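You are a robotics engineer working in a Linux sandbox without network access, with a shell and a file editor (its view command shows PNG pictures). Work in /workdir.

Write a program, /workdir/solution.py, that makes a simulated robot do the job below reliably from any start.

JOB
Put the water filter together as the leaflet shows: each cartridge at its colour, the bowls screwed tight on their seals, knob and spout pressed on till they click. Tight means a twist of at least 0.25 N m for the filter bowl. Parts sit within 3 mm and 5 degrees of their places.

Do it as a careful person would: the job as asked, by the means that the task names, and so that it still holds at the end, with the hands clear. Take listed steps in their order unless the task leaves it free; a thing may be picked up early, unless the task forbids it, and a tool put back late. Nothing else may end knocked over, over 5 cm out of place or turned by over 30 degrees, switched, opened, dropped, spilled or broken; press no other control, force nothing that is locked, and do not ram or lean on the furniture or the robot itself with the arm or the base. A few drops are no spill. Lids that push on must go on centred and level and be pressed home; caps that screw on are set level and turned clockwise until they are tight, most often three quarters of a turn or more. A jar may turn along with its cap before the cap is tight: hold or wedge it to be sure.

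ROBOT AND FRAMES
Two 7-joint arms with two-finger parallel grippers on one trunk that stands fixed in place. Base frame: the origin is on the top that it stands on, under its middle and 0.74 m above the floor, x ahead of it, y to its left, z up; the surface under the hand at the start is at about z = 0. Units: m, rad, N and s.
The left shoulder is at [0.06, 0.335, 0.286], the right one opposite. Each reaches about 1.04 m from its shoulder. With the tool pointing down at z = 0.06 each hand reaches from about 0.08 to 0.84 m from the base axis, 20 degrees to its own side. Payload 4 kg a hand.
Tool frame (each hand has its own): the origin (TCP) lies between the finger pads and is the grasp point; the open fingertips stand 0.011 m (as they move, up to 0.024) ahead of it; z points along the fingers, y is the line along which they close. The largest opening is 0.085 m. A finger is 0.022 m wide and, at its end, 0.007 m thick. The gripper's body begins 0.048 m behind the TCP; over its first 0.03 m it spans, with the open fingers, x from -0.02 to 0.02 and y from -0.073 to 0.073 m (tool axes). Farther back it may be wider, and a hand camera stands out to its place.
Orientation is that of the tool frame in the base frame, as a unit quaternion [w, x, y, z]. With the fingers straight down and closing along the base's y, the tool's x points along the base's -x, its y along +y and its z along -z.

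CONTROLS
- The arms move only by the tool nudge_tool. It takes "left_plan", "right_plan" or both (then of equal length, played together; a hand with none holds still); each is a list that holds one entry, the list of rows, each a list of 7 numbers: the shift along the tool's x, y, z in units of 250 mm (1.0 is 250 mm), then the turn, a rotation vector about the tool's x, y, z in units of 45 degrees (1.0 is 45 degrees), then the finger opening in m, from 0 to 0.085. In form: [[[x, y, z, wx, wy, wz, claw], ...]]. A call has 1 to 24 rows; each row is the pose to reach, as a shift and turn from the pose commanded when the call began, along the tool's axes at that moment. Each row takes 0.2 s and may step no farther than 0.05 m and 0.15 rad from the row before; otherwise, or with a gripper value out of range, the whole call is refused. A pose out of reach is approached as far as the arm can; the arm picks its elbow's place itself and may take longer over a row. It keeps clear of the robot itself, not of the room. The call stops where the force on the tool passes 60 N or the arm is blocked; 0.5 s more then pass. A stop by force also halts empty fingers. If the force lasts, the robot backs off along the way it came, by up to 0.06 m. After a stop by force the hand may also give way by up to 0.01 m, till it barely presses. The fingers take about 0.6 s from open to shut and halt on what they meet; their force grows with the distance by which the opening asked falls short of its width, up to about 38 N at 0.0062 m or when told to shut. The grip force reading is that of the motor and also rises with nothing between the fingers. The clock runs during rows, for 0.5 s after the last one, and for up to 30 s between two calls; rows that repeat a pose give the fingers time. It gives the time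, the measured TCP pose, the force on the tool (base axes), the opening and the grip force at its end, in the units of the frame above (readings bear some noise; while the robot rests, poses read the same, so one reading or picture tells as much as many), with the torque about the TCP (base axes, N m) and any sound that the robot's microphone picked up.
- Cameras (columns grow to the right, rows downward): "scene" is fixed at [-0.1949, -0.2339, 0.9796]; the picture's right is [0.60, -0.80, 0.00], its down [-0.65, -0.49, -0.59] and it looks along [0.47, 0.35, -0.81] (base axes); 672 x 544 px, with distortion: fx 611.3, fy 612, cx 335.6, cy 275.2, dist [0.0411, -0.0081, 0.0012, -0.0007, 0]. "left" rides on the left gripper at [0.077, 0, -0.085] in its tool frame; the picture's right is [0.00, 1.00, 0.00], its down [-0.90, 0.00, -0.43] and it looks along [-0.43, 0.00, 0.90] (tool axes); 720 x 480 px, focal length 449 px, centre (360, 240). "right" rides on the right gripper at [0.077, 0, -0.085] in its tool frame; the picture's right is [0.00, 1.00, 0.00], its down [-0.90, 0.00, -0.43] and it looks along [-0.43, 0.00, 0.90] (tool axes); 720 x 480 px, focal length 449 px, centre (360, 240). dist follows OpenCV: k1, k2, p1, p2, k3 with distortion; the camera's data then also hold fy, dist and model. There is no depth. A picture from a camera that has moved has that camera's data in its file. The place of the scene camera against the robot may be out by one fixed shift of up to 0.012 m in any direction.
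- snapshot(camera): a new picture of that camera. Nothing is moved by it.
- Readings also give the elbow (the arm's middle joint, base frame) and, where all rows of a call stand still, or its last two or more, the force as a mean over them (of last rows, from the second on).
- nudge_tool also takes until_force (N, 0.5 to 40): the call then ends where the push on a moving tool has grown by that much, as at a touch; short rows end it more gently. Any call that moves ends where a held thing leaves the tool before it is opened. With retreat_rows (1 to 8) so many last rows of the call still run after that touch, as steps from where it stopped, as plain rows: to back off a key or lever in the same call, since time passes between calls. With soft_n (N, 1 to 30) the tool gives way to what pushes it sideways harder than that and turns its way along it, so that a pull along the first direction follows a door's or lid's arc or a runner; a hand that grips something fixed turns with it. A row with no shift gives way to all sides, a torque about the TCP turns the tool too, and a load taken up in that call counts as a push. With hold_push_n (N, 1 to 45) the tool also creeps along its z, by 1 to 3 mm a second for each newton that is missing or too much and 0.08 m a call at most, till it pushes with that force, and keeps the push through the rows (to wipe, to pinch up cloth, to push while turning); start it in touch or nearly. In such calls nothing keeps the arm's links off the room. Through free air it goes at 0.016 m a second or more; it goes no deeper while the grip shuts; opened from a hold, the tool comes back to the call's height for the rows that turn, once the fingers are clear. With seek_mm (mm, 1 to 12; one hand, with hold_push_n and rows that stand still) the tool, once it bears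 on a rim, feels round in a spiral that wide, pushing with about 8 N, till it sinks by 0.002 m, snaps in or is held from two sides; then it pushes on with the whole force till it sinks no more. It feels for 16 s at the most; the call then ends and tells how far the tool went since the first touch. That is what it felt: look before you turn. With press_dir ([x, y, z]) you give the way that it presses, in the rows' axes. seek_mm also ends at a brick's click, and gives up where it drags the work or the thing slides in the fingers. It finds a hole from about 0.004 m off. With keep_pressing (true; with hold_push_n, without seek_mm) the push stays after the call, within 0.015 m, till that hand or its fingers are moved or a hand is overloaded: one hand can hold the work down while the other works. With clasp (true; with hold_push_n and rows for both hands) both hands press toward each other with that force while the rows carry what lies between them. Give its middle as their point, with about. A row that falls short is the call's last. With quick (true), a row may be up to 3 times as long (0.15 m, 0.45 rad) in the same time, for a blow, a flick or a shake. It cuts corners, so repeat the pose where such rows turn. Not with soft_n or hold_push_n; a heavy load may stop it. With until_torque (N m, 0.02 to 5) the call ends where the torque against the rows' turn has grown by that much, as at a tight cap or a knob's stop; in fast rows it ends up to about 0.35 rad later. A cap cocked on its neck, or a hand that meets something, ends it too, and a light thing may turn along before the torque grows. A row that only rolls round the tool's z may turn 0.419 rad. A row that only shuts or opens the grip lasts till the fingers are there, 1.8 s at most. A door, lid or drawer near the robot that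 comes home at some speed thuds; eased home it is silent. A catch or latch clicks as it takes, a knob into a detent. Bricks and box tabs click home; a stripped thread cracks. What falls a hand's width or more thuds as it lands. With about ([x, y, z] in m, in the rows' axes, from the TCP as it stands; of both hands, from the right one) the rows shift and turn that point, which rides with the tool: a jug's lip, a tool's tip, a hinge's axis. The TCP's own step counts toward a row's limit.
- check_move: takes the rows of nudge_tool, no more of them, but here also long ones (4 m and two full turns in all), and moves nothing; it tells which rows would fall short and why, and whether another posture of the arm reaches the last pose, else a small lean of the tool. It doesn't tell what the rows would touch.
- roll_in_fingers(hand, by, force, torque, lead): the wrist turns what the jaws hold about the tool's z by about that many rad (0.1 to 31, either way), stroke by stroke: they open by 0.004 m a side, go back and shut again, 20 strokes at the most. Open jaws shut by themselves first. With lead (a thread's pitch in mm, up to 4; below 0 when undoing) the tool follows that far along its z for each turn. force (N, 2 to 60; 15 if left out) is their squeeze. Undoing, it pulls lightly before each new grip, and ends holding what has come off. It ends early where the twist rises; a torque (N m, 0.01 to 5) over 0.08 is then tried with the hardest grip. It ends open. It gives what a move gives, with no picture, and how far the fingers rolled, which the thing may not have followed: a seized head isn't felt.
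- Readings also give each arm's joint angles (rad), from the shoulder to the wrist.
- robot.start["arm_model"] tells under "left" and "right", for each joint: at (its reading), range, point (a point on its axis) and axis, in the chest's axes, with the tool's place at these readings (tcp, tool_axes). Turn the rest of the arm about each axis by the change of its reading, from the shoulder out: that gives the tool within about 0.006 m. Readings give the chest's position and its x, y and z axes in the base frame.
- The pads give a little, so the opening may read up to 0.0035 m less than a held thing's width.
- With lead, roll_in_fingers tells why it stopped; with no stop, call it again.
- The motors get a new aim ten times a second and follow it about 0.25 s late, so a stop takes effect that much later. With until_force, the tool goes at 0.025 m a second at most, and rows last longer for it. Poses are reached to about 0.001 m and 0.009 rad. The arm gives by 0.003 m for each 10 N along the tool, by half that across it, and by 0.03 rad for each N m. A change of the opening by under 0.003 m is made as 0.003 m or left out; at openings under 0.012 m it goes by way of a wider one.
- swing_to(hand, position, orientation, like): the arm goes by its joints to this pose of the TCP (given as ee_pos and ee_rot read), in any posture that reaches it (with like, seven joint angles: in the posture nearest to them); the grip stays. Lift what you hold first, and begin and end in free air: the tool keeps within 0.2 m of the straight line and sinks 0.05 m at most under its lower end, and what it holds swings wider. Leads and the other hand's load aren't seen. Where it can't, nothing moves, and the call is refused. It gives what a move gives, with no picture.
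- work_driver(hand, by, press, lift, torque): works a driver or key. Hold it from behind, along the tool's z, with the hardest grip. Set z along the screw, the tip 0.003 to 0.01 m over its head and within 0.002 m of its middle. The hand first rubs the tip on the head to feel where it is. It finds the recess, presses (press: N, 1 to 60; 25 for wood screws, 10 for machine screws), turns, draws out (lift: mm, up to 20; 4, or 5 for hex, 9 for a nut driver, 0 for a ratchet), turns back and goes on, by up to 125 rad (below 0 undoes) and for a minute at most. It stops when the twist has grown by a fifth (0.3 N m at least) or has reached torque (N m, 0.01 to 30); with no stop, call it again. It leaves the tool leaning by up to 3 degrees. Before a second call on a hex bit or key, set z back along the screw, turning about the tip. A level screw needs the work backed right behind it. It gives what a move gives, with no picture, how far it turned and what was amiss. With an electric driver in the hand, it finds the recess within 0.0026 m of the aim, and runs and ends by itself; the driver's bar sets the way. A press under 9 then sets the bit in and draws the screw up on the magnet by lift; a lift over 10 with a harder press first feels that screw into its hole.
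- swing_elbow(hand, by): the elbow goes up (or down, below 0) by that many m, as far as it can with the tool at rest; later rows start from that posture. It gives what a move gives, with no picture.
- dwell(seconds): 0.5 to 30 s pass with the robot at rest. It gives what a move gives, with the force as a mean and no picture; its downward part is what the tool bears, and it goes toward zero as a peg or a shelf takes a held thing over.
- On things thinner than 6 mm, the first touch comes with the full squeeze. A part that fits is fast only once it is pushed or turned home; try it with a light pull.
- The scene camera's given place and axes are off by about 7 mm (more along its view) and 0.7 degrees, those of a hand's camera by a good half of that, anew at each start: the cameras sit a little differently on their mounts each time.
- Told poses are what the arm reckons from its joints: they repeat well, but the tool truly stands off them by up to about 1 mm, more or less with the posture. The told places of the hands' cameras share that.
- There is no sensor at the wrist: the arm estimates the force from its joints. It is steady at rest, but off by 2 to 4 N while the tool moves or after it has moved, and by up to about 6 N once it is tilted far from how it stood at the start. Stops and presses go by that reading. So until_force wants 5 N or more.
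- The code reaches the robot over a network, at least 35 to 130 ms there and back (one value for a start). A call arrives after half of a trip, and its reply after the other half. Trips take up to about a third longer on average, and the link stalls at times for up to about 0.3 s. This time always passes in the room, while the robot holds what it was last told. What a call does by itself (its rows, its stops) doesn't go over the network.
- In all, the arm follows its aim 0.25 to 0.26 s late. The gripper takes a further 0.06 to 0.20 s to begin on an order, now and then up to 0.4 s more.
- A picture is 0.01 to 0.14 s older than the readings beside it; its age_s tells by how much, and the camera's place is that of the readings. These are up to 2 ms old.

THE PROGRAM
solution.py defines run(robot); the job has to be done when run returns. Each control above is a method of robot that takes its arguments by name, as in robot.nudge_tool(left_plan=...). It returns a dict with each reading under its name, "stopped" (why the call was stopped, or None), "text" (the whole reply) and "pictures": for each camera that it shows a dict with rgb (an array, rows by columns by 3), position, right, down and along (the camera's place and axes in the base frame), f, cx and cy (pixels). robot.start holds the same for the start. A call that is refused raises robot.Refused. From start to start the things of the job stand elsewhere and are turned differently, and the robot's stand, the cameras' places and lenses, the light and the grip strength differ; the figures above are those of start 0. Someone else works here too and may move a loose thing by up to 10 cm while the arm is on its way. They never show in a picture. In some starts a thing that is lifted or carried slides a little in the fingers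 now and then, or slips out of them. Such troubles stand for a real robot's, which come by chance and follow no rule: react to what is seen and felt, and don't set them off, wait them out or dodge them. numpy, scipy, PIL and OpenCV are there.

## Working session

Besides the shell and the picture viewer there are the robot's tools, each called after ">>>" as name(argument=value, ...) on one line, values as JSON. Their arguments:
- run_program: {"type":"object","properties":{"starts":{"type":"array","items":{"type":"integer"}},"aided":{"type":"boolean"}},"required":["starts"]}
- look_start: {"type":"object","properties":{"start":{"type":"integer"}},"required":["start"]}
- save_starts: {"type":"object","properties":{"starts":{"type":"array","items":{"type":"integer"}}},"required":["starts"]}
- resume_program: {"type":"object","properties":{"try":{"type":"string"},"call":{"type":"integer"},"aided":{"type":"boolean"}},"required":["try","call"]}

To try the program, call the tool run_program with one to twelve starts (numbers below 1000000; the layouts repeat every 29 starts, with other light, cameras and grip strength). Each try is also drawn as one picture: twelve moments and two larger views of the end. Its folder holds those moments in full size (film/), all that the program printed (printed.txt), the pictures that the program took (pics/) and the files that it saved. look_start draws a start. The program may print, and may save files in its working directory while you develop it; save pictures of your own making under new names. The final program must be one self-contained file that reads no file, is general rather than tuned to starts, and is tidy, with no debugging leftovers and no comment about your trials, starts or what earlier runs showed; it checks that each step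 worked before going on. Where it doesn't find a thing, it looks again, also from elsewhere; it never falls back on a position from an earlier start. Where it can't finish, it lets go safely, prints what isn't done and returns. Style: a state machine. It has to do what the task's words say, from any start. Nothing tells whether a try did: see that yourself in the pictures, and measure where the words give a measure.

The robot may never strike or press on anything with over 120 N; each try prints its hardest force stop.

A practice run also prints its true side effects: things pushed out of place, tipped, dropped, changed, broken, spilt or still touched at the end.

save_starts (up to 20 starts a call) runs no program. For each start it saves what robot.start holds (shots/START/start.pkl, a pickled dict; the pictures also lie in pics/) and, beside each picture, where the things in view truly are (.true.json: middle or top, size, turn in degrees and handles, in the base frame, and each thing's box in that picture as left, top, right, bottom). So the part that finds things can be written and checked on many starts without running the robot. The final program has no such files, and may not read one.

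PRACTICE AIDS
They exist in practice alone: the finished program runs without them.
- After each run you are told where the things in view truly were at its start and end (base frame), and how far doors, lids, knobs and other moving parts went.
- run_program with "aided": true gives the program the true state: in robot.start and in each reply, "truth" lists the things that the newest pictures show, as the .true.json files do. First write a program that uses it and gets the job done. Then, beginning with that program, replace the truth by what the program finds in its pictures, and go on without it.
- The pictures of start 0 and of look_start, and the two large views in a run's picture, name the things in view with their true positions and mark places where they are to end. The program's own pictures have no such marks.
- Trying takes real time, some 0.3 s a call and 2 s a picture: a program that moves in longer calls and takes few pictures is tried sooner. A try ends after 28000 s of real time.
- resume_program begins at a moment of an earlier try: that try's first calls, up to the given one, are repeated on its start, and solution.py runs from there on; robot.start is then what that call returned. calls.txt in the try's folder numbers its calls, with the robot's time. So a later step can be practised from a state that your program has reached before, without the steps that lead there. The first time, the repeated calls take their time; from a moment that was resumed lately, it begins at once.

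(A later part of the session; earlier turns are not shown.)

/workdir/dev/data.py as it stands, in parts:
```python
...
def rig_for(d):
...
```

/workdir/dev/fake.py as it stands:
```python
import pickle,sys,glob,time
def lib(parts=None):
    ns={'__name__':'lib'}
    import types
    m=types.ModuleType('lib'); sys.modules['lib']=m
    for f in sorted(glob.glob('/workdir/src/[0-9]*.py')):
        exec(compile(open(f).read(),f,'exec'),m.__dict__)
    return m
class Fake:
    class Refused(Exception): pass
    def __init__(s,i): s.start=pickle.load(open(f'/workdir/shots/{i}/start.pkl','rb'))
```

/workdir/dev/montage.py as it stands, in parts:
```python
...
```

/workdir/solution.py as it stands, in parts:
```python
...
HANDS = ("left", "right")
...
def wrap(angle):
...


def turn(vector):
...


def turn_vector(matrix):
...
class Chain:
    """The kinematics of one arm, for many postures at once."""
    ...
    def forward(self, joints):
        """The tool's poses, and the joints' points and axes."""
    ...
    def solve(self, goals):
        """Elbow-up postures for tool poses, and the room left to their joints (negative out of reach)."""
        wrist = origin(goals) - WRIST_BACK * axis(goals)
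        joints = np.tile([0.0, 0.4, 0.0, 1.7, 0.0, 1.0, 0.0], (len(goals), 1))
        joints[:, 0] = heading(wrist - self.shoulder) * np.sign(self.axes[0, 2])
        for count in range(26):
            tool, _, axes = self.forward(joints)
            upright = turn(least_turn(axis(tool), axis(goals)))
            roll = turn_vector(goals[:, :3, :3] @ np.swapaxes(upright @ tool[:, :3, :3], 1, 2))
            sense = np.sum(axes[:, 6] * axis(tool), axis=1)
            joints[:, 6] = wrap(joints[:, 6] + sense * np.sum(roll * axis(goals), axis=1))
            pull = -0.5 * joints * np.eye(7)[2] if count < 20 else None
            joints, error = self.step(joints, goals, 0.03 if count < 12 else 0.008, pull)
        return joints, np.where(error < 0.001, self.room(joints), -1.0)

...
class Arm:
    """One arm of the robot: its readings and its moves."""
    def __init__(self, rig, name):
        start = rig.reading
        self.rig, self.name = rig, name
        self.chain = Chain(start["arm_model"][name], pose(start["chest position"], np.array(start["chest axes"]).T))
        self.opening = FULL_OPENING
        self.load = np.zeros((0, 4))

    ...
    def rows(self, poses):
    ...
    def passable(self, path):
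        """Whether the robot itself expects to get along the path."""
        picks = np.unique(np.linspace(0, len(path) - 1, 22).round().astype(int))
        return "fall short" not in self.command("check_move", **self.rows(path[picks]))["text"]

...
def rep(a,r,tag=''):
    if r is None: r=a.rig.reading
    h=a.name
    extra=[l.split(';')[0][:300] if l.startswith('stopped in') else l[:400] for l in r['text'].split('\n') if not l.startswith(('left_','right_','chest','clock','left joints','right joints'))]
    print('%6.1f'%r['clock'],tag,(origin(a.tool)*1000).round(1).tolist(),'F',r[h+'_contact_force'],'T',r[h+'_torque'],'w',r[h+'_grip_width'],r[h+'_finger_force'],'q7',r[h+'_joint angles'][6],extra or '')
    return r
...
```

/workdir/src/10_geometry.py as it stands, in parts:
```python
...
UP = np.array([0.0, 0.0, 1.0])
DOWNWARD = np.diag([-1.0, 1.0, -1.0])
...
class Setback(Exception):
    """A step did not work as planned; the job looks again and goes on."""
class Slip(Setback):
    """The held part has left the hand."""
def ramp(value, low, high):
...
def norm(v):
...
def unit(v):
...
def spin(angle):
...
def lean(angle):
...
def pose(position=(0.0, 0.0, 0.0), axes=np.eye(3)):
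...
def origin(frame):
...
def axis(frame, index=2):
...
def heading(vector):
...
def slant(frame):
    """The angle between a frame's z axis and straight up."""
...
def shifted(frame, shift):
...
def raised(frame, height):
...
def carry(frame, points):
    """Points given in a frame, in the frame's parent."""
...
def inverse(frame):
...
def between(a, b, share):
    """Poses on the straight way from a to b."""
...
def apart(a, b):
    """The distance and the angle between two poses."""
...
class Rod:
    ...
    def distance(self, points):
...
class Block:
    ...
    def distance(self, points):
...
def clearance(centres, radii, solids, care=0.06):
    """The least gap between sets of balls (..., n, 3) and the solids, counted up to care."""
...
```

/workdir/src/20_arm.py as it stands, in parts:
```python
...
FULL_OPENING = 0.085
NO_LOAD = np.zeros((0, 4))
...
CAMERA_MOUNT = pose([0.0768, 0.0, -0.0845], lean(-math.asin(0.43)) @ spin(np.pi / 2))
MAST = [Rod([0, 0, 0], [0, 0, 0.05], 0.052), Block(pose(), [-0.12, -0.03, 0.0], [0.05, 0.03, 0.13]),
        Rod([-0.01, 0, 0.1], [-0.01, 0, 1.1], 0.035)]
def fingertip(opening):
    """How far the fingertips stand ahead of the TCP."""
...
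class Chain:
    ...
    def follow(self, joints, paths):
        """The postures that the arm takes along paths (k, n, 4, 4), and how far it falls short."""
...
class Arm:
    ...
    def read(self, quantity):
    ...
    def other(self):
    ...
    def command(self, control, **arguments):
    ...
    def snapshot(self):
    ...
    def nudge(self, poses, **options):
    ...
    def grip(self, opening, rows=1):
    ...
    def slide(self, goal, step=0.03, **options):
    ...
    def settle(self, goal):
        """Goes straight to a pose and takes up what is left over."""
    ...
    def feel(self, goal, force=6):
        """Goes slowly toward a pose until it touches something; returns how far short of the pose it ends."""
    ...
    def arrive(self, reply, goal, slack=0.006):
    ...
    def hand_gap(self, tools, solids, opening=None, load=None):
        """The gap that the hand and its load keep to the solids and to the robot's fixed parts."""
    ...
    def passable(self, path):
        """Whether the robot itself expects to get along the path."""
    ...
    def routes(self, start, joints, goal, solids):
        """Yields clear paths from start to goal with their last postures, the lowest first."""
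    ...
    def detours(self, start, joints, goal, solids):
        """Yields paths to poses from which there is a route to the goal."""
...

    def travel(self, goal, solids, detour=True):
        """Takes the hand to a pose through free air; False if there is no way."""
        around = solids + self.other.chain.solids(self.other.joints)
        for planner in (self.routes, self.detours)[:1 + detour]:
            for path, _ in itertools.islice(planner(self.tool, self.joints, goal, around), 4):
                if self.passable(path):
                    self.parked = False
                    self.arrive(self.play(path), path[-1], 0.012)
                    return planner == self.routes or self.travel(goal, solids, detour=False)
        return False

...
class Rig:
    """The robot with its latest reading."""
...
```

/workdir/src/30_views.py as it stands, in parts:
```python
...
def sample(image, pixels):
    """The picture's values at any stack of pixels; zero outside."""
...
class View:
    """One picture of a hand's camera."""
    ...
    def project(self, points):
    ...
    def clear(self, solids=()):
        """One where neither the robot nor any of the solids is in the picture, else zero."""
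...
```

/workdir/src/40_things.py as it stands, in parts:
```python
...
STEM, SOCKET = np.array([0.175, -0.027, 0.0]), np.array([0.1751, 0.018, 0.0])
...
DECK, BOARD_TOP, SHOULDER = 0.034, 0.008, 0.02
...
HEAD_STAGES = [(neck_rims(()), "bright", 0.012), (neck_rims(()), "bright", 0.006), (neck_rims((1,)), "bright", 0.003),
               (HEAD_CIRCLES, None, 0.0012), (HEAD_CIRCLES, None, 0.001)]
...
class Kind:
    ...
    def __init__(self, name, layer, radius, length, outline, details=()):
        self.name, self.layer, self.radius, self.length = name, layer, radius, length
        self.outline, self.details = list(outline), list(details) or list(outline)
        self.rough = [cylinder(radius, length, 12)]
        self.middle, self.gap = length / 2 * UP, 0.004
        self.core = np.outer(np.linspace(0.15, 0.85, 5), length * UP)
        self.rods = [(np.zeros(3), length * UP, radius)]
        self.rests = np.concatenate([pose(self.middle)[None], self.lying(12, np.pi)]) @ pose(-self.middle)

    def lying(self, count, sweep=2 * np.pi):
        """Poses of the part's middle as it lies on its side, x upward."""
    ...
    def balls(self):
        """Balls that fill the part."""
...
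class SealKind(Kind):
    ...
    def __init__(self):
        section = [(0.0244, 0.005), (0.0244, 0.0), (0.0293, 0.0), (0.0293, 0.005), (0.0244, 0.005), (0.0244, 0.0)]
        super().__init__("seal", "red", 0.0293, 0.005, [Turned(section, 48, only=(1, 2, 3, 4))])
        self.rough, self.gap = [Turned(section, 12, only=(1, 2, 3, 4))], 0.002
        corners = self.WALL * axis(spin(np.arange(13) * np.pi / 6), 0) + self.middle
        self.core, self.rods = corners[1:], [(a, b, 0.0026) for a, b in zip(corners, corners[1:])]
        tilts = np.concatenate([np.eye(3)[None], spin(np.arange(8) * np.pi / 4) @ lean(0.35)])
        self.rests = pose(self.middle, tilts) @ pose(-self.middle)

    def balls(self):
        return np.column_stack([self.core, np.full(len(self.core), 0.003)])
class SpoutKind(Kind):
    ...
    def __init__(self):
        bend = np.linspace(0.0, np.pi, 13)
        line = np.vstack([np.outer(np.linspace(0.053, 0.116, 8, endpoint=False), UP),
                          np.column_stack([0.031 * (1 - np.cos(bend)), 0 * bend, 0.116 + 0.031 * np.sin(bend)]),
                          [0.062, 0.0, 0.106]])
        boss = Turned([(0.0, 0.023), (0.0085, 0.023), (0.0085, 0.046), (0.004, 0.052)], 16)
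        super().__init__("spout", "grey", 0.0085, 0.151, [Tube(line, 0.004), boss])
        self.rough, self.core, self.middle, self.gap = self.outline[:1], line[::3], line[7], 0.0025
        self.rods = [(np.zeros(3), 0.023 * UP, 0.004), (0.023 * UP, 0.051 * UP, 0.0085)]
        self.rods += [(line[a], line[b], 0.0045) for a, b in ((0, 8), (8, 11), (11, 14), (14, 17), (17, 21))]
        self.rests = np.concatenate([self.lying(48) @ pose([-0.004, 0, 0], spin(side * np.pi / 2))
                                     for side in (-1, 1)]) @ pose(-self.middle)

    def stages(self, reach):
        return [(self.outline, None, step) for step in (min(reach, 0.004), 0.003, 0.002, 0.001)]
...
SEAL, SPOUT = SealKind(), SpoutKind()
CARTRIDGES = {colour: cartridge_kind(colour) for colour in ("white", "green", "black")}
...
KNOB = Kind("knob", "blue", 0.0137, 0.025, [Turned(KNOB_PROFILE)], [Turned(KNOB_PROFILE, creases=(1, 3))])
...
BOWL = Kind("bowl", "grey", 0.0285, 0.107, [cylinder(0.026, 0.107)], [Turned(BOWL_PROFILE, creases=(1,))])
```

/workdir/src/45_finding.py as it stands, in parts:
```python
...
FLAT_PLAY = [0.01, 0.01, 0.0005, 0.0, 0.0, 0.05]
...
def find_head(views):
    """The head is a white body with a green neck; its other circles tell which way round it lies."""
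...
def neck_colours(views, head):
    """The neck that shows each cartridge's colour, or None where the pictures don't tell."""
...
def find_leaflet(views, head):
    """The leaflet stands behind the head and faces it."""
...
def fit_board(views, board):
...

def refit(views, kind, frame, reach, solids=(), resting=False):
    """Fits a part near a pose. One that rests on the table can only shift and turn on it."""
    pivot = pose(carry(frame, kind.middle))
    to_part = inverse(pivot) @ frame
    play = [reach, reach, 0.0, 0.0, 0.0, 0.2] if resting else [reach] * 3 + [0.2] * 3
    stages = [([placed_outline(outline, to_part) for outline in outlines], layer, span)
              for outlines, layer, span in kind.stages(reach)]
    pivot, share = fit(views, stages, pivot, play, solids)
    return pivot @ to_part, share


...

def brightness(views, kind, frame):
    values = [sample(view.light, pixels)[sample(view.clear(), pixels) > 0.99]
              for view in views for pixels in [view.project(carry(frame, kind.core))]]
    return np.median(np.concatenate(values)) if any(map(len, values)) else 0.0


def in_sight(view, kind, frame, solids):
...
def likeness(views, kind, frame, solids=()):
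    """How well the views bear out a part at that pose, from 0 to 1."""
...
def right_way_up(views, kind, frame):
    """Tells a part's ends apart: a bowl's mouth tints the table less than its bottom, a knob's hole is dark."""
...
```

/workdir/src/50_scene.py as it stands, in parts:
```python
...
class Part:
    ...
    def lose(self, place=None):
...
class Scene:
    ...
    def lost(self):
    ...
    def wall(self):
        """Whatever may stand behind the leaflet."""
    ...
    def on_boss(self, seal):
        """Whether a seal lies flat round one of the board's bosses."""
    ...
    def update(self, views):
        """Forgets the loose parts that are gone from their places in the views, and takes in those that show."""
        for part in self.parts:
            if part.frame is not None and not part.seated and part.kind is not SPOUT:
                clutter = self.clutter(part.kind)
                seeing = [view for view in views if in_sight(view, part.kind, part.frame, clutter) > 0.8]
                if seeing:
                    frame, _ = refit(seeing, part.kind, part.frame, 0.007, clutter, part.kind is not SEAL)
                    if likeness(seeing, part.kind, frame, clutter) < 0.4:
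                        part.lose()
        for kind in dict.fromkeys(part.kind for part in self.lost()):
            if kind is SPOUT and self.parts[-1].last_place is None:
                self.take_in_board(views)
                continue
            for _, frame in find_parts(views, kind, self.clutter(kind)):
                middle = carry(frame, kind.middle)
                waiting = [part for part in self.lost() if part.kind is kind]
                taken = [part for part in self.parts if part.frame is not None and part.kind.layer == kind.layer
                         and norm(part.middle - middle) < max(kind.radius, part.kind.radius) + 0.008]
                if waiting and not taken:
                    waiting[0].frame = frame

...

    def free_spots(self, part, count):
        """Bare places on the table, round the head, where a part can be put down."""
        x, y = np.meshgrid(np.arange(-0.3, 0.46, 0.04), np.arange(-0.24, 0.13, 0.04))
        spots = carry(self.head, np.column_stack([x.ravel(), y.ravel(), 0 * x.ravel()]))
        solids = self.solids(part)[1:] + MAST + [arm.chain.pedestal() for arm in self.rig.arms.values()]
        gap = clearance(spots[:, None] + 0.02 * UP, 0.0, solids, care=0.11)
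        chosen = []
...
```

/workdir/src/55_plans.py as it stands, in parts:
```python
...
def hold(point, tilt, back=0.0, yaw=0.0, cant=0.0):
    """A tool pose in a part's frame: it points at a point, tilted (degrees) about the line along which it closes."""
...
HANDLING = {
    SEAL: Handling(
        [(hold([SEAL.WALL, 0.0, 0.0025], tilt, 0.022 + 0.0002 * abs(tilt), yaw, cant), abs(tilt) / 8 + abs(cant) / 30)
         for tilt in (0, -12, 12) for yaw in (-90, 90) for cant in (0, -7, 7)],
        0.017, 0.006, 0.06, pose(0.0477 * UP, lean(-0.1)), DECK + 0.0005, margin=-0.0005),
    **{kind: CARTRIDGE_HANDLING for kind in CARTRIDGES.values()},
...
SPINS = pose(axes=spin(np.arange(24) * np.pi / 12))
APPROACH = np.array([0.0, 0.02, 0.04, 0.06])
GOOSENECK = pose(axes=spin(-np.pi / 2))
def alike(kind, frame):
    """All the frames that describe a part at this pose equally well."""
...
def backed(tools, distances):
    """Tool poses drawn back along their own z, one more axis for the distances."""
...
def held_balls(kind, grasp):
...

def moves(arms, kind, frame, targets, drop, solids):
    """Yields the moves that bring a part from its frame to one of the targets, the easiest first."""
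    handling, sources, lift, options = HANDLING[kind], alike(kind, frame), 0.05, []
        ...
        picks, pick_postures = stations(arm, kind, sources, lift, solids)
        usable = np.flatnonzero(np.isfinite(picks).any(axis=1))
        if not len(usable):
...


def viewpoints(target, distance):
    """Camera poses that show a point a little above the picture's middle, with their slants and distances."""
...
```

```bash
cd /workdir; python - <<'E'
s=open('src/45_finding.py').read()
a=s.index("def refit("); b=s.index("def brightness(")
s=s[:a]+'''def fit_about(views, stages, frame, pivot, play, solids=()):
    """Fits a part whose play is given along and about the axes of another frame, the pivot."""
    to_part = inverse(pivot) @ frame

    def placed(outline):
        def seen(eyes):
            points, outward, stretch = outline(carry(inverse(to_part), eyes))
            return carry(to_part, points), outward @ to_part[:3, :3].T, stretch @ to_part[:3, :3].T
        return seen

    stages = [([placed(outline) for outline in outlines], layer, reach) for outlines, layer, reach in stages]
    pivot, share = fit(views, stages, pivot, play, solids)
    return pivot @ to_part, share


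def refit(views, kind, frame, reach, solids=(), resting=False):
    """Fits a part near a pose. One that is resting can only shift and turn on what bears it."""
    play = [reach, reach, 0.0, 0.0, 0.0, 0.2] if resting else [reach] * 3 + [20 * reach] * 3
    return fit_about(views, kind.stages(reach), frame, pose(carry(frame, kind.middle)), play, solids)


def fit_in_hand(view, kind, frame):
    """Where a held part truly is; it may have slid along the pads or turned between them."""
    stages, play, found = kind.stages(0.003), [0.003, 0.0005, 0.003, 0.01, 0.08, 0.01], []
    if kind is SEAL:
        stages, play = kind.stages(0.005), [0.003, 0.002, 0.003, 0.2, 0.15, 0.1]
    elif kind.layer == "grey":
        stages = [(kind.details, None, reach) for reach in (0.0025, 0.0015, 0.0008)]
    for x, z, angle in itertools.product((0, -1, 1), (0, -1, 1, 2), (0, -1, 1)):
        pivot = view.tool @ pose([0.004 * x, 0.0, 0.004 * z], lean(0.1 * angle))
        held, share = fit_about([view], stages, pivot @ inverse(view.tool) @ frame, pivot, play)
        found.append((share - 6 * norm(origin(held) - origin(frame)), share, held))
        if found[0][1] > 0.85:
            break
    _, share, held = max(found, key=lambda item: item[0])
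    return held if share > 0.4 else frame


'''+s[b:]
open('src/45_finding.py','w').write(s)
s=open('src/50_scene.py').read()
s=s.replace('''                    if likeness(seeing, part.kind, frame, clutter) < 0.4:
                        part.lose()
''','''                    before, after = (likeness(seeing, part.kind, item, clutter) for item in (part.frame, frame))
                    if max(before, after) < 0.4:
                        part.lose()
                    elif after > before + 0.15:
                        part.frame = frame
''')
s=s.replace('''    def free_spots(''','''    def cells(self):
        """Places all over the table at which a part could be."""
        x, y = np.meshgrid(np.arange(-0.48, 0.67, 0.06), np.arange(-0.48, 0.4, 0.06))
        cells = carry(self.head, np.column_stack([x.ravel(), y.ravel(), np.full(x.size, 0.03)]))
        reach = np.min([norm(cells - arm.chain.shoulder) for arm in self.rig.arms.values()], axis=0)
        return cells[(reach < 0.98) & (cells[:, 0] > -0.06) & (self.wall().distance(cells) > 0)]

    def free_spots(''')
open('src/50_scene.py','w').write(s)
s=open('src/30_views.py').read()
s=s.rstrip()+'''

    def shows(self, points, margin):
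        """Which of the points are in the picture with that much around them."""
        room = cv2.distanceTransform(self.clear().astype(np.uint8), cv2.DIST_L2, 3)
        return sample(room, self.project(points)) * norm(points - origin(self.camera)) > margin * self.focal

'''
open('src/30_views.py','w').write(s)
s=open('src/55_plans.py').read()
s=s.replace('''def moves(arms, kind, frame, targets, drop, solids):
    """Yields the moves that bring a part from its frame to one of the targets, the easiest first."""''','''def moves(arms, kind, frame, targets, drop, solids, dearest=np.inf):
    """Yields the moves that bring a part from its frame to one of the targets, the easiest first."""''')
s=s.replace("usable = np.flatnonzero(np.isfinite(picks).any(axis=1))","usable = np.flatnonzero(np.isfinite(picks).any(axis=1) & (handling.costs < dearest))")
s=s.replace('''def viewpoints(target, distance):''','''def prying(seal, board):
    """Tool paths that grip a seal across its boss and rock it up and sideways until one side stands free."""
    stages = [(0.0, 0, 0.0), (0.001, 6, 0.0013), (0.002, 12, 0.0022), (0.005, 15, 0.0022), (0.008, 18, 0.0022),
              (0.011, 20, 0.0015)]
    rocking = np.array([pose([shift, 0.0, rise], lean(math.radians(angle))) for shift, angle, rise in stages])
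    choices = list(itertools.product((-1, 1), (0.0, -0.3, 0.3), (-90, 90), (0, -12, 12)))
    paths = [pose(carry(seal, SEAL.middle), board[:3, :3] @ spin(side * np.pi / 2 + skew))
             @ rocking @ hold(np.zeros(3), tilt, 0.0155, yaw) for side, skew, yaw, tilt in choices]
    return np.array(paths), np.array([2 * abs(skew) + abs(tilt) / 10 for _, skew, _, tilt in choices])


def camera_over(eye, target):
    """The tool's pose for a picture from eye toward target, with the robot's forward direction up in it."""
    sight = unit(np.subtract(target, eye))
    right = unit(np.cross(sight, [1.0, 0.0, 0.0]))
    return pose(eye, np.column_stack([right, np.cross(sight, right), sight])) @ inverse(CAMERA_MOUNT)


def viewpoints(target, distance):''')
open('src/55_plans.py','w').write(s)
E
cat > src/60_job.py <<'E'
# ---------------------------------------------------------------- the job

SURVEY = [((0.36, 0.33, 0.62), (0.3, 0.36, 0.0)), ((0.36, 0.08, 0.58), (0.3, 0.0, 0.0)),
          ((0.5, 0.2, 0.62), (0.62, 0.12, 0.0)), ((0.45, 0.3, 0.6), (0.6, 0.45, 0.0))]
TIGHT = 0.55
MOST_TRIES = 12


class Step:
    """One line of the leaflet: a kind of part and its place on the head."""

    def __init__(self, name, kind, place):
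        self.name, self.kind, self.place = name, kind, place
        self.part, self.done, self.tries = None, False, 0


class Job:
    """A state machine: each state is a method that returns the next one. A setback leads to recover."""

    def __init__(self, robot):
        self.rig = Rig(robot)
        self.arms = list(self.rig.arms.values())
        self.scene = Scene(self.rig)
        self.views, self.heads, self.steps, self.unseen = [], {}, [], None
        self.step = self.move = None
        self.setbacks = 0

    def run(self):
        state = self.survey
        while state:
            try:
                state = state()
            except Setback as setback:
                print(f"Setback in {state.__name__}: {setback}.")
                self.setbacks += 1
                if isinstance(setback, Slip):
                    self.step.part.lose(origin(self.move.arm.tool) * [1, 1, 0])
                state = self.recover if self.setbacks < 60 else self.finish

    # ------------------------------------------------------------ getting about

    def park(self, arm):
        """Puts an arm up and out of the other's way."""
        solids, outward = self.scene.solids(), np.sign(arm.chain.shoulder[1])
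        for bearing, reach, height in ((1.4, 0.32, 0.48), (0.7, 0.32, 0.52), (0.0, 0.3, 0.6), (-0.3, 0.3, 0.6)):
            rest = pose(arm.chain.shoulder * [1, 1, 0], spin(outward * bearing)) @ pose([reach, 0, height], spin(np.pi) @ DOWNWARD)
            if not arm.parked and arm.hand_gap(rest, solids) > 0.02:
                arm.parked = arm.travel(rest, solids)

    def go(self, arm, goal, without=None):
        self.park(arm.other)
        if not arm.travel(goal, self.scene.solids(without)):
            raise Setback(f"the {arm.name} hand has no clear way")

    def look(self, arms, target, distance, slant_wanted, earlier=(), variety=0.0):
        """A picture of a point by the first arm that can take one, from another side than the earlier ones."""
        solids = self.scene.solids()
        cameras, slants, spans = viewpoints(target, distance)
        wish = 2 * np.abs(slants - slant_wanted) + 2 * (spans / distance - 1)
        sights = unit(origin(cameras) - target)
        if earlier:
            aside = [np.arccos(np.clip(sights @ unit(origin(view.camera) - target), -1, 1)) for view in earlier]
            turned = [apart(cameras, view.camera)[1] for view in earlier]
            wish += 4 * ramp(np.min(aside, axis=0), 0.5, 0.0) + variety * ramp(np.min(turned, axis=0), 1.2, 0.0)
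        hiding = [solid for solid in solids + MAST if solid.distance(target) > 0.012 and solid.bound < 0.5]
        lines = target + sights[:, None] * np.linspace(0.04, distance, 8)[:, None]
        wish += 4 * ramp(clearance(lines, 0.0, hiding), 0.03, 0.0)
        tools = cameras @ inverse(CAMERA_MOUNT)
        for arm in arms:
            strain, postures = arm.strain(tools[:, None], solids, FULL_OPENING, arm.load, margin=0.02)
            cost = wish + strain + 0.2 * np.abs(postures - arm.joints).sum(axis=1)
            for i in np.argsort(cost)[:min(6, np.isfinite(cost).sum())]:
                self.park(arm.other)
                arm.opening = FULL_OPENING
                if arm.travel(tools[i], solids):
                    return arm.snapshot()
        raise Setback("no camera can be brought to see the place")

    def handiest(self, *points):
        """The arms, the one that reaches the points more easily first."""
        return sorted(self.arms, key=lambda arm: 0.06 * arm.parked + max(
            abs(norm((point - arm.chain.shoulder)[:2]) - 0.36) for point in points))

    def withdraw(self, arm, height):
        """Lifts a hand straight up, or else back along its fingers."""
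        if arm.tool[2, 3] < height:
            solids, rise = self.scene.solids(self.step and self.step.part), height - arm.tool[2, 3]
            for goal in (raised(arm.tool, rise), backed(arm.tool, min(rise, 0.08))):
                path = between(arm.tool, goal, np.linspace(0.0, 1.0, 6))
                gaps = arm.hand_gap(path, solids)
                if gaps.min() > min(gaps[0], 0.004) - 0.002 and arm.passable(path):
                    arm.slide(goal)
                    return

    def spot(self, arm, height=0.0):
        """The present step's place on the head, as this arm measures it."""
        return self.heads[arm] @ pose(self.step.place + height * UP)

    # ------------------------------------------------------------ states that take stock

    def survey(self):
        """Pictures from high up, until they show the head and the leaflet."""
        scene, arms = self.scene, sorted(self.arms, key=lambda arm: -abs(arm.tool[1, 3]))
        scene.head = scene.leaflet = None
        for number, stop in enumerate(SURVEY):
            for arm in arms:
                side = [1, np.sign(arm.chain.shoulder[1]), 1]
                if number:
                    arm.other.travel(camera_over(*(np.array(SURVEY[0]) * side * [1, -1, 1])), scene.solids())
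                if arm.travel(camera_over(*(np.array(stop) * side)), scene.solids()):
                    self.views.append(arm.snapshot())
                if number and (head := find_head(self.views)) is not None:
                    scene.head, scene.leaflet = head, find_leaflet(self.views, head)
                    if scene.leaflet is not None:
                        return self.calibrate
        raise Setback("the head and the leaflet were not both found")

    def calibrate(self):
        """Each hand looks at the head from several sides, which tells where it is and how the camera sits."""
        for arm in sorted(self.arms, key=lambda arm: abs(arm.tool[1, 3])):
            views = []
            for x, tilt in ((0.04, 0.1), (0.13, 0.35), (-0.04, 0.35), (0.1, 0.35), (0.0, 0.35)):
                views.append(self.look([arm], carry(self.scene.head, [x, 0.0, 0.05]), 0.29, tilt, views, variety=3.0))
            arm.lens, head = pose(), fit(views[:1], HEAD_STAGES, self.scene.head, FLAT_PLAY)[0]
            for _ in range(2):
                head, share = fit(views, HEAD_STAGES, pose(origin(head) * [1, 1, 0], head[:3, :3]),
                                  [0.01, 0.01, 0.0002, 0.0, 0.0, 0.03], calibrate=True)
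            if share < 0.7:
                raise Setback(f"the {arm.name} camera's pictures of the head don't agree")
            self.heads[arm] = self.scene.head = head
            self.views += views
        colours = neck_colours(self.views, self.scene.head)
        if colours is None:
            raise Setback("the necks' colours can't be told")
        necks = sorted(colours, key=lambda colour: -norm(carry(self.scene.head, colours[colour])))
        self.steps = [Step(f"{kind.name} at the {colour} neck", kind, colours[colour])
                      for kinds in ([SEAL] * 3, [CARTRIDGES[colour] for colour in necks], [BOWL] * 3)
                      for kind, colour in zip(kinds, necks)]
        self.steps += [Step("knob", KNOB, STEM), Step("spout", SPOUT, SOCKET)]
        self.scene.update(self.views)
        self.unseen = self.scene.cells()
        for view in self.views:
            self.unseen = self.unseen[~view.shows(self.unseen, 0.06)]
        return self.search

    def search(self):
        """Looks over the table until every part is known, first where a lost one was last."""
        scene, fresh = self.scene, self.unseen is None
        for slant_wanted in (0.1, 0.5, 0.3):
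            unseen, self.unseen = scene.cells() if self.unseen is None else self.unseen, None
            while scene.lost() and len(unseen):
                hint = next((part.last_place for part in scene.lost() if part.last_place is not None), origin(scene.head))
                company = (norm(unseen[:, None] - unseen) < 0.15).sum(axis=1)
                target = hint if fresh else unseen[np.argmax(company - 45 * norm(unseen - hint))]
                unseen, fresh = unseen[norm(unseen - target) > 0.08], False
                try:
                    view = self.look(self.handiest(target), target, 0.4, slant_wanted)
                except Setback:
                    continue
                unseen = unseen[~view.shows(unseen, 0.06)]
                scene.update([view])
        return self.finish if scene.lost() else self.choose

    def choose(self):
        """Takes up the first step that is not done, with the nearest loose part of its kind."""
        if self.scene.lost():
            return self.search
        self.step = step = next((step for step in self.steps if not step.done), None)
        if step is None or step.tries >= MOST_TRIES:
            return self.finish
        step.tries += 1
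        if step.part is None:
            place = carry(self.scene.head, step.place)
            step.part = min((part for part in self.scene.parts if part.kind is step.kind and not part.seated),
                            key=lambda part: norm(part.middle - place))
        return self.check if step.part.seated else self.examine

    def examine(self):
        """Measures the part from two sides."""
        scene, part, kind = self.scene, self.step.part, self.step.kind
        arms, views = self.handiest(part.middle, carry(scene.head, self.step.place)), []
        for tilt in (0.2, 0.6):
            views.append(self.look(arms, part.middle, 0.24 + kind.length / 2, tilt, views))
            scene.update(views[-1:])
            if scene.lost():
                return self.search
        clutter = scene.clutter(kind)
        frame, share = refit(views, kind, part.frame, 0.006, clutter)
        if kind not in (SEAL, SPOUT):
            rested, rested_share = refit(views, kind, part.frame, 0.006, clutter, resting=True)
            frame, share = (rested, rested_share) if rested_share > share - 0.12 else (frame, share)
        if share < 0.4:
            part.frame = frame
            raise Setback(f"the two pictures of the {kind.name} don't agree")
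        part.frame = right_way_up(views, kind, frame)
        if kind in (SEAL, SPOUT):
            board, share = fit_board(views, scene.board)
            scene.board = board if share > 0.5 else scene.board
        return self.loosen if kind is SEAL and scene.on_boss(part.frame) else self.plan

    # ------------------------------------------------------------ states that move a part

    def approach(self, arm, frame, grasp, opening):
        """Brings the open fingers round a part, after a last look at it; returns its frame."""
        part, kind = self.step.part, self.step.kind
        arm.opening = opening
        self.go(arm, backed(frame @ grasp, APPROACH[-1]))
        view, clutter = arm.snapshot(), self.scene.clutter(kind)
        if in_sight(view, kind, frame, clutter) > 0.35:
            seen, share = refit([view], kind, frame, 0.004, clutter, resting=True)
            if share < 0.35 or norm(origin(seen) - origin(frame)) > 0.005:
                raise Setback(f"the {kind.name} is not where it was")
            frame = part.frame = shifted(frame, carry(seen, kind.middle) - carry(frame, kind.middle))
        arm.settle(backed(frame @ grasp, APPROACH[-1] - 0.01))
        if arm.feel(frame @ grasp) > 0.004:
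            raise Setback(f"the fingers met something on their way to the {kind.name}")
        return frame

    def loosen(self):
        """A seal hugs its boss too closely to be pinched, so it is first rocked half off."""
        part = self.step.part
        flat = pose(origin(part.frame) * [1, 1, 0] + SHOULDER * UP)
        paths, costs = prying(flat, self.scene.board)
        poses = np.concatenate([paths, backed(paths[:, 0], APPROACH), raised(paths[:, -1:], 0.04)], axis=1)
        solids, options = self.scene.solids(part), []
        for arm in self.arms:
            strain, postures = arm.strain(poses, solids, 0.07)
            cost = costs + strain + 0.1 * np.abs(postures - arm.joints).sum(axis=1) + 0.4 * arm.parked
            options += [(cost[i], arm, paths[i]) for i in np.flatnonzero(np.isfinite(cost))]
        if not options:
            raise Setback("no hand can get at the seal")
        _, arm, path = min(options, key=lambda option: option[0])
        grasp = inverse(flat) @ path[0]
        path = self.approach(arm, flat, grasp, 0.07) @ inverse(flat) @ path
        arm.settle(path[0])
        arm.grip(0.063)
        arm.grip(0.055)
        arm.nudge(path[1:])
        arm.grip(0.068)
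        arm.slide(raised(arm.tool, 0.04))
        part.frame = path[-1] @ inverse(grasp)
        return self.examine

    def plan(self):
        """Finds a move onto the head, or else one to a place from which there is such a move."""
        step, scene = self.step, self.scene
        handling, solids = HANDLING[step.kind], scene.solids(step.part)
        drop = handling.entry + 0.018 - handling.seat[2, 3]
        seats = scene.head @ pose(step.place) @ SPINS @ handling.seat
        final = scene.head @ pose(step.place) @ GOOSENECK[None] @ handling.seat if step.kind is SPOUT else seats

        def onto_head(frame):
            return moves(self.arms, step.kind, frame, final, drop, solids, 3.0)

        def by_the_way():
            if step.kind is SPOUT:
                yield from itertools.islice(moves(self.arms, step.kind, step.part.frame, seats, drop, solids), 6)
            for spot in scene.free_spots(step.part, 6):
                for frame in shifted(step.kind.stagings, spot):
                    ways = list(itertools.islice(moves(self.arms, step.kind, step.part.frame, alike(step.kind, frame), 0.05, solids), 2))
                    if ways and next(onto_head(frame), None):
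                        yield from ways

        for self.move in itertools.chain(itertools.islice(onto_head(step.part.frame), 12), by_the_way()):
            if self.has_way(self.move, solids):
                return self.pick
        raise Setback(f"no hand can bring the {step.kind.name} to its place")

    def has_way(self, move, solids):
        """Whether the hand would get to the part, and on with it."""
        arm, handling = move.arm, HANDLING[self.step.kind]
        hover = backed(move.source @ move.grasp, APPROACH[-1])
        lifted, over = raised(move.source @ move.grasp, move.lift), raised(move.target @ move.grasp, move.drop)
        opening, arm.opening, posture = arm.opening, handling.opening, arm.joints
        try:
            for start, goal, load in ((arm.tool, hover, NO_LOAD), (lifted, over, held_balls(self.step.kind, move.grasp))):
                arm.load, posture = load, arm.chain.follow(posture, start[None, None])[0][0, 0]
                posture = arm.way(start, posture, goal, solids)
                if posture is None:
                    return False
            return True
        finally:
            arm.opening, arm.load = opening, NO_LOAD

    def pick(self):
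        move, kind = self.move, self.step.kind
        arm, handling = move.arm, HANDLING[kind]
        frame = self.approach(arm, move.source, move.grasp, handling.opening)
        arm.grip(max(handling.width - 0.009, 0.0))
        if abs(arm.width - handling.width) > 0.0035:
            raise Setback(f"the fingers closed to {arm.width:.3f} m, which is not the {kind.name}")
        move.grasp = inverse(frame) @ arm.tool
        arm.load = held_balls(kind, move.grasp)
        lifted = raised(arm.tool, move.lift)
        arm.arrive(arm.slide(lifted, 0.015), lifted)
        return self.bring

    def bring(self):
        move, kind, arm = self.move, self.step.kind, self.move.arm
        if self.on_head(move.target):
            move.target = self.heads[arm] @ inverse(self.scene.head) @ move.target
        self.go(arm, raised(move.target @ move.grasp, move.drop), self.step.part)
        if abs(arm.width - HANDLING[kind].width) > 0.0035:
            arm.load = NO_LOAD
            raise Slip(f"the {kind.name} is no longer in the fingers")
        return self.lower

    def on_head(self, frame):
        return norm((origin(frame) - carry(self.scene.head, self.step.place))[:2]) < 0.01

    def lower(self):
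        """Measures how the part sits in the fingers, lowers it until it rests, and lets go."""
        move, part, kind, arm = self.move, self.step.part, self.step.kind, self.move.arm
        for _ in range(3):
            view = arm.snapshot()
            move.grasp = inverse(fit_in_hand(view, kind, arm.tool @ inverse(move.grasp))) @ arm.tool
            goal = move.target @ move.grasp
            arm.settle(raised(goal, move.drop - 0.008))
            high = arm.feel(raised(goal, -0.012)) - 0.012
            if high < 0.005:
                break
            arm.settle(raised(goal, move.drop))
        else:
            raise Setback(f"the {kind.name} does not go down into its place")
        part.frame, part.seated = move.target, self.on_head(move.target)
        if kind is SPOUT and part.seated:
            part.seated = apart(move.target, self.spot(arm) @ GOOSENECK)[1] < 0.05 and move.grasp[2, 3] > 0.11
            if part.seated:
                self.press(arm)
        self.let_go(arm)
        return self.check if part.seated else self.choose

    def let_go(self, arm):
        arm.load = NO_LOAD
        arm.grip(HANDLING[self.step.kind].opening + 0.005 * (self.step.kind is SEAL))
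        arm.slide(backed(arm.tool, APPROACH[-1]), 0.02)

    # ------------------------------------------------------------ states that make a part fast

    def check(self):
        """Sees that the part sits at its place; one that doesn't is loose again, or lost."""
        step, part, kind = self.step, self.step.part, self.step.kind
        if kind is BOWL:
            return self.screw
        home = self.scene.head @ pose(step.place + HANDLING[kind].home * UP) @ GOOSENECK
        view = self.look(self.handiest(origin(home)), carry(home, kind.middle), 0.21 + kind.length / 2, 0.3)
        home = self.spot(view.arm, HANDLING[kind].home) @ GOOSENECK
        frame, share = refit([view], kind, home, 0.003)
        if share > 0.45 and norm(origin(frame) - origin(home)) < 0.0045 and slant(frame) < 0.1:
            part.frame, step.done = home, kind is not KNOB
            return self.snap_on if kind is KNOB else self.choose
        part.lose(origin(home))
        raise Setback(f"the {step.name} does not sit right")

    def over_place(self, height, opening):
        """Brings a hand upright over the step's place, to that height of its TCP; returns the arm and its pose."""
        solids, options = self.scene.solids(), []
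        for arm in self.arms:
            tools = self.spot(arm, height) @ SPINS @ pose(axes=DOWNWARD)
            strain, postures = arm.strain(raised(tools[:, None], np.array([0.0, -0.01, 0.03])),
                                          self.scene.solids(self.step.part), opening)
            cost = strain + 0.15 * np.abs(postures - arm.joints).sum(axis=1) + 0.2 * np.abs(postures[:, 6]) + 0.6 * arm.parked
            options += [(cost[i], arm, tools[i]) for i in np.flatnonzero(np.isfinite(cost))]
        for _, arm, tool in sorted(options, key=lambda option: option[0])[:8]:
            self.park(arm.other)
            arm.opening = opening
            if arm.travel(raised(tool, 0.03), solids):
                return arm, tool
        raise Setback(f"no hand gets upright over the {self.step.name}")

    def top_at(self, arm, tool, expected):
        """Feels with the shut fingertips for the top of what is at the step's place."""
        level = self.spot(arm)[2, 3] + fingertip(0.0)
        arm.settle(raised(tool, level + expected + 0.016 - tool[2, 3]))
        arm.grip(0.0)
        arm.feel(raised(tool, level + expected - 0.008 - tool[2, 3]))
        return arm.tool[2, 3] - level

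    def screw(self):
        """Turns the bowl down from above until it is tight, and feels that it has gone all the way."""
        step, handling = self.step, HANDLING[BOWL]
        arm, tool = self.over_place(handling.seat[2, 3] + 0.089, handling.opening + 0.006)
        if arm.feel(tool) > 0.004:
            step.part.lose()
            raise Setback("the fingers don't get round the bowl")
        tight = False
        for _ in range(4):
            reply = arm.command("roll_in_fingers", hand=arm.name, by=12, force=20, torque=TIGHT, lead=3)
            if tight := "twist" in str(reply["stopped"]):
                break
        arm.opening = handling.opening
        arm.slide(raised(arm.tool, 0.045))
        home = handling.home + BOWL.length
        top = self.top_at(arm, pose(origin(tool), least_tilted(arm.tool)), home)
        arm.slide(raised(arm.tool, 0.03))
        if not tight or abs(top - home) > 0.0022:
            raise Setback(f"the {step.name} is not tight, its top stands {top - home:.4f} m high")
        step.part.frame, step.done = self.spot(arm, handling.home), True
        return self.choose

    def press(self, arm):
        """Pushes straight down, harder and harder, until the part clicks home."""
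        clicks = self.rig.clicks
        down = (inverse(arm.tool)[:3, :3] @ -UP).tolist()
        for force in (12, 18, 24, 30, 37, 45, 45):
            arm.nudge(np.tile(arm.tool, (5, 1, 1)), hold_push_n=force, press_dir=down)
            if self.rig.clicks > clicks:
                return
        raise Setback(f"the {self.step.name} did not click")

    def snap_on(self):
        home = HANDLING[KNOB].home + KNOB.length
        arm, tool = self.over_place(home + fingertip(0.0) + 0.012, 0.0)
        if abs(self.top_at(arm, tool, home) - home) > 0.004:
            self.step.part.lose()
            raise Setback("the knob is not on its stem")
        self.press(arm)
        arm.slide(raised(arm.tool, 0.04))
        self.step.done = True
        return self.choose

    # ------------------------------------------------------------ states that end something

    def recover(self):
        """Puts down what is held, gets the hands up, and goes on from what is known."""
        for arm in self.arms:
            if len(arm.load):
                self.put_down(arm)
            elif not arm.parked and self.step:
                arm.grip(max(arm.opening, HANDLING[self.step.kind].opening))
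            self.withdraw(arm, 0.2)
        return self.choose if self.steps else self.survey

    def put_down(self, arm):
        """Sets the held part on a bare place of the table, as it hangs in the hand."""
        part, kind = self.step.part, self.step.kind
        if not part.seated:
            held = arm.tool @ inverse(self.move.grasp)
            lowest = min(ball[2] - radius for ball, radius in zip(carry(held, kind.balls()[:, :3]), kind.balls()[:, 3]))
            for spot in self.scene.free_spots(part, 8):
                goal = shifted(arm.tool, spot - carry(held, kind.middle) * [1, 1, 0] - lowest * UP)
                if arm.travel(raised(goal, 0.03), self.scene.solids(part)):
                    arm.feel(raised(goal, -0.015))
                    break
            part.lose(origin(arm.tool) * [1, 1, 0])
        self.let_go(arm)

    def finish(self):
        """Gets the hands clear and tells what is left."""
        for arm in self.arms:
            try:
                if len(arm.load):
                    self.put_down(arm)
                self.withdraw(arm, 0.2)
                self.park(arm)
            except Setback as setback:
                print(f"The {arm.name} hand stays where it is: {setback}.")
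        undone = [step.name for step in self.steps if not step.done] if self.steps else ["the whole assembly"]
        undone += [f"finding the {part.kind.name}" for part in self.scene.lost() if self.steps]
        print("Not done: " + ", ".join(undone) + "." if undone else "The water filter is put together.")


def run(robot):
    Job(robot).run()
E
python - <<'E'
s=open('/workdir/src/20_arm.py').read()
s=s.replace('''    def travel(self, goal''','''    def way(self, start, joints, goal, solids):
        """The posture in which the arm would get from start to goal, or None."""
        for _, posture in self.routes(start, joints, goal, solids):
            return posture
        for path, posture in self.detours(start, joints, goal, solids):
            return next(self.routes(path[-1], posture, goal, solids))[1]
        return None

    def travel(self, goal''')
open('/workdir/src/20_arm.py','w').write(s)
s=open('/workdir/src/60_job.py').read()
s=s.replace("pose(origin(tool), least_tilted(arm.tool))","pose(origin(tool), spin(heading(-axis(arm.tool, 0))) @ DOWNWARD)")
open('/workdir/src/60_job.py','w').write(s)
s=open('/workdir/src/40_things.py').read()
s=s.replace('''self.lying(12, np.pi)]) @ pose(-self.middle)
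''','''self.lying(12, np.pi)]) @ pose(-self.middle)
        self.stagings = np.concatenate([self.rests[:1], self.lying(6) @ pose(-self.middle)])
''')
s=s.replace('''        self.rests = pose(self.middle, tilts) @ pose(-self.middle)
''','''        self.rests = pose(self.middle, tilts) @ pose(-self.middle)
        self.stagings = self.rests[:1]
''')
s=s.replace('''                                     for side in (-1, 1)]) @ pose(-self.middle)
''','''                                     for side in (-1, 1)]) @ pose(-self.middle)
        self.stagings = self.rests[::8]
''')
open('/workdir/src/40_things.py','w').write(s)
E
cd dev; python v4.py 115; grep -c . ../src/*.py
```

```text
115 head [0.393 0.141] q1.00 [-1, 0, 1] leaf rel [-0.02  0.26] err [-2. -3.] 0.1 |seal 0.91:7 0.82:8 0.80:6 board 3 0 |white 0.81:3 0.60:968 0.57:936 |green 0.77:4 |black 0.75:4 |bowl 0.81:3 0.67:2 |knob 0.75:5 t 0.4 0.4 6.0
../src/00_head.py:8
../src/10_geometry.py:110
../src/20_arm.py:289
../src/30_views.py:69
../src/32_outlines.py:127
../src/40_things.py:98
../src/45_finding.py:154
../src/50_scene.py:90
../src/55_plans.py:108
../src/60_job.py:417
```

```bash
cd /workdir; df -h . | tail -1; ls runs/025_start88/pics | head -8; cat > dev/hooks.py <<'E'

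# ======== development hooks
import pickle as _pk, functools as _ft, time as _tm, traceback as _tb
_S={'n':0,'truth':[],'job':None,'state':'','meta':[]}
def _log(*a): print('%6.1f'%_S['job'].rig.reading['clock'],*a,flush=True)
def _mm(v,d=1): return (np.asarray(v)*1000).round(d).tolist()
def _err(kind,frame):
    c=carry(frame,[0.0285,0,0.0755] if kind is SPOUT else kind.middle)
    tt=[t for t in _S['truth'] if kind.name in t['name']]
    if not tt: return 'at %s tilt %.0f'%(_mm(c,0),np.degrees(slant(frame)))
    t=min(tt,key=lambda t:norm(c-t['centre']))
    s='err %s tilt %.0f/%s'%(_mm(c-t['centre']),np.degrees(slant(frame)),t['tilt'])
    if kind is BOWL and 60<t['tilt']<120: s+=' yawerr %.0f'%np.degrees(wrap(heading(axis(frame))-np.radians(t['yaw']-90)))
    if kind is SPOUT: s+=' yawerr %.0f'%np.degrees(wrap(heading(axis(frame,0))-np.radians(t['yaw']-90)))
    return s
_cmd=Arm.command
def _command(self,control,**k):
    r=_cmd(self,control,**k)
    if control=='snapshot':
        _S['truth']=r.get('truth') or []; p=r['pictures'][self.name]; j=_S['job']
        _S['meta'].append(dict(hand=self.name,pic={a:b for a,b in p.items() if a!='rgb'},truth=_S['truth'],state=_S['state'],lens=self.lens,step=j.step and j.step.name,
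            grasp=j.move and j.move.grasp,heads={a.name:h for a,h in j.heads.items()},leaflet=j.scene.leaflet,board=j.scene.board,parts=[(q.kind.name,q.frame,q.seated) for q in j.scene.parts],
            last={a:b for a,b in self.rig.reading.items() if a not in('pictures','text','truth','arm_model')}))
        _pk.dump(_S['meta'],open('meta.pkl','wb'))
    elif control=='roll_in_fingers': _log('  roll',r.get('fingers rolled'),r.get('stopped'),'z',_mm(self.tool[2,3]),r.get('heard',''))
    elif control=='nudge_tool':
        if 'hold_push_n' in k: _log('  push',k['hold_push_n'],'z',_mm(self.tool[2,3]),r[self.name+'_contact_force'],r.get('heard',''),r['stopped'] or '')
        elif r.get('heard') or 'out of reach' in r['text'] or (r['stopped'] and 'as much as' not in r['stopped']): _log('  !!',r.get('heard',''),r['stopped'],'reach' if 'out of reach' in r['text'] else '')
    elif control=='check_move' and 'fall short' in r['text']: _log('  check_move:',r['text'][:160].replace('\n',' '))
    return r
Arm.command=_command
def _wrap(name):
    f=getattr(Job,name)
    @_ft.wraps(f)
    def g(self):
        _S['job']=self; _S['state']=name; t=_tm.process_time()
        if name not in('choose',): _log(name,'[%s]'%(self.step and self.step.name) if name in('examine','screw','snap_on') else '','#%d'%len(_S['meta']))
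        r=f(self)
        if name=='calibrate':
            for a in self.arms: _log('  ',a.name,'head',_mm(origin(self.heads[a])),np.degrees(heading(axis(self.heads[a],0))).round(2),'lens',_mm(origin(a.lens)),_mm(turn_vector(a.lens[:3,:3])))
        if name in('calibrate','search'): _log('   lost',[p.kind.name for p in self.scene.lost()])
        if name=='examine' and self.step.part.frame is not None: _log('  ',_err(self.step.kind,self.step.part.frame))
        if name=='plan':
            m=self.move; _log('  ',m.arm.name,'hold',_mm(origin(m.grasp),0),'tilt %.0f'%np.degrees(np.arctan2(-m.grasp[0,2],-m.grasp[2,2])),'on head' if self.on_head(m.target) else 'STAGING %s'%_mm(origin(m.target),0),'cpu %.1f'%(_tm.process_time()-t))
        if name=='pick': _log('   width',self.move.arm.width,self.move.arm.squeeze)
        return r
    setattr(Job,name,g)
for _n in ('survey','calibrate','search','choose','examine','loosen','plan','pick','bring','lower','check','screw','snap_on','recover','finish'): _wrap(_n)
_fih=fit_in_hand
def fit_in_hand(view,kind,frame):
    r=_fih(view,kind,frame); _log('   hand: expected',_err(kind,frame),'fitted',_err(kind,r)); return r
_feel=Arm.feel
def _f(self,goal,*a,**k):
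    r=_feel(self,goal,*a,**k); _log('   feel short %.1f z %.1f'%(r*1000,self.tool[2,3]*1000)); return r
Arm.feel=_f
_refit=refit
def refit(views,kind,frame,reach,*a,**k):
    r=_refit(views,kind,frame,reach,*a,**k)
    if reach<0.0065: _log('   refit',len(views),'share %.2f moved %.1f'%(r[1],1000*norm(origin(r[0])-origin(frame))),_err(kind,r[0]))
    return r
_run=run
def run(robot):
    _pk.dump({k:v for k,v in robot.start.items() if k!='pictures'},open('start.pkl','wb'))
    _run(robot)
E
cat > dev/build.sh <<'E'
cd /workdir; if [ "$1" = final ]; then cat src/[0-9]*.py > solution.py; else cat src/[0-9]*.py dev/hooks.py $1 > solution.py; fi; python -c "import ast;ast.parse(open('solution.py').read())"; python -m pyflakes solution.py 2>/dev/null | head
E
cat >> dev/data.py <<'E'
def run_views(d,which=None):
    """views of a logged try, with the final lenses"""
    d=glob.glob('/workdir/runs/'+d+'*')[0]; r=rig_for(d); M=pickle.load(open(d+'/meta.pkl','rb'))
    files=sorted([f for f in glob.glob(d+'/pics/*.png') if not os.path.basename(f).startswith('000_')],key=lambda f:int(os.path.basename(f).split('_')[0]))
    assert len(files)>=len(M),(len(files),len(M))
    for x in M: r.arms[x['hand']].lens=x['lens']
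    for i,(x,f) in enumerate(zip(M,files)):
        if which is None or (which(x) if callable(which) else i in which):
            r.reading={**r.reading,**x['last']}; rgb=cv2.cvtColor(cv2.imread(f),cv2.COLOR_BGR2RGB)
            v=View({**x['pic'],'rgb':rgb},r.arms[x['hand']]); v.raw=rgb; v.truth=x['truth']; v.meta=x; v.name='%s#%d'%(d.split('/')[-1],i); v.index=i
            yield v
E
cat > dev/kin.py <<'E'
# kinematic stand-in for the robot: planning checks only
from data import *
import json
class Kin:
    class Refused(Exception): pass
    def __init__(s,i):
        s.start=pickle.load(open(f'/workdir/shots/{i}/start.pkl','rb')); s.r={k:v for k,v in s.start.items() if k!='pictures'}; s.r['stopped']=None; s.r['text']=''
        s.ch={h:Chain(s.start['arm_model'][h],pose(s.start['chest position'],np.array(s.start['chest axes']).T)) for h in HANDS}
        for h in HANDS: s.put(h,np.array(s.r[h+'_joint angles']))
        s.start=dict(s.r)
    def put(s,h,q):
        T=s.ch[h].forward(q[None])[0][0]; s.r[h+'_joint angles']=q; s.r[h+'_ee_pos']=origin(T); s.r[h+'_ee_rot']=np.roll(Rotation.from_matrix(T[:3,:3]).as_quat(),1)
    def go(s,k,move):
        h='left' if 'left_plan' in k else 'right'; rows=np.array(k[h+'_plan'][0]); q=s.r[h+'_joint angles']; T=s.ch[h].forward(q[None])[0][0]
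        P=T@pose(rows[:,:3]*.25,turn(rows[:,3:6]*np.pi/4)); Q,short=s.ch[h].follow(q,P[None]); bad=short.max()>.003 or (np.minimum(Q-s.ch[h].low,s.ch[h].high-Q).min()<0)
        if move:
            d,a=apart(np.concatenate([T[None],P[:-1]]),P)
            if len(rows)>24 or d.max()>.0501 or a.max()>.1501: raise s.Refused('rows %d %.3f %.3f'%(len(rows),d.max(),a.max()))
            s.put(h,Q[0,-1]); s.r[h+'_grip_width']=max(rows[-1,6],s.width if rows[-1,6]<s.width else 0); s.r['clock']+=.2*len(rows)+.6
        return {**s.r,'text':('out of reach' if move else 'fall short') if bad else ''}
    width=0
    def nudge_tool(s,**k):
        r=s.go(k,True)
        if 'hold_push_n' in k: r['heard']='snap'
        return r
    def check_move(s,**k): return {'text':s.go(k,False)['text']}
    def roll_in_fingers(s,**k): return {**s.r,'stopped':'twist'}
E
sh dev/build.sh
```

```text
/dev/vda        252G  2.1G   80G   3% /
000_left.json
000_left.png
000_right.json
000_right.png
000_scene.json
000_scene.png
009_right.json
009_right.png
```

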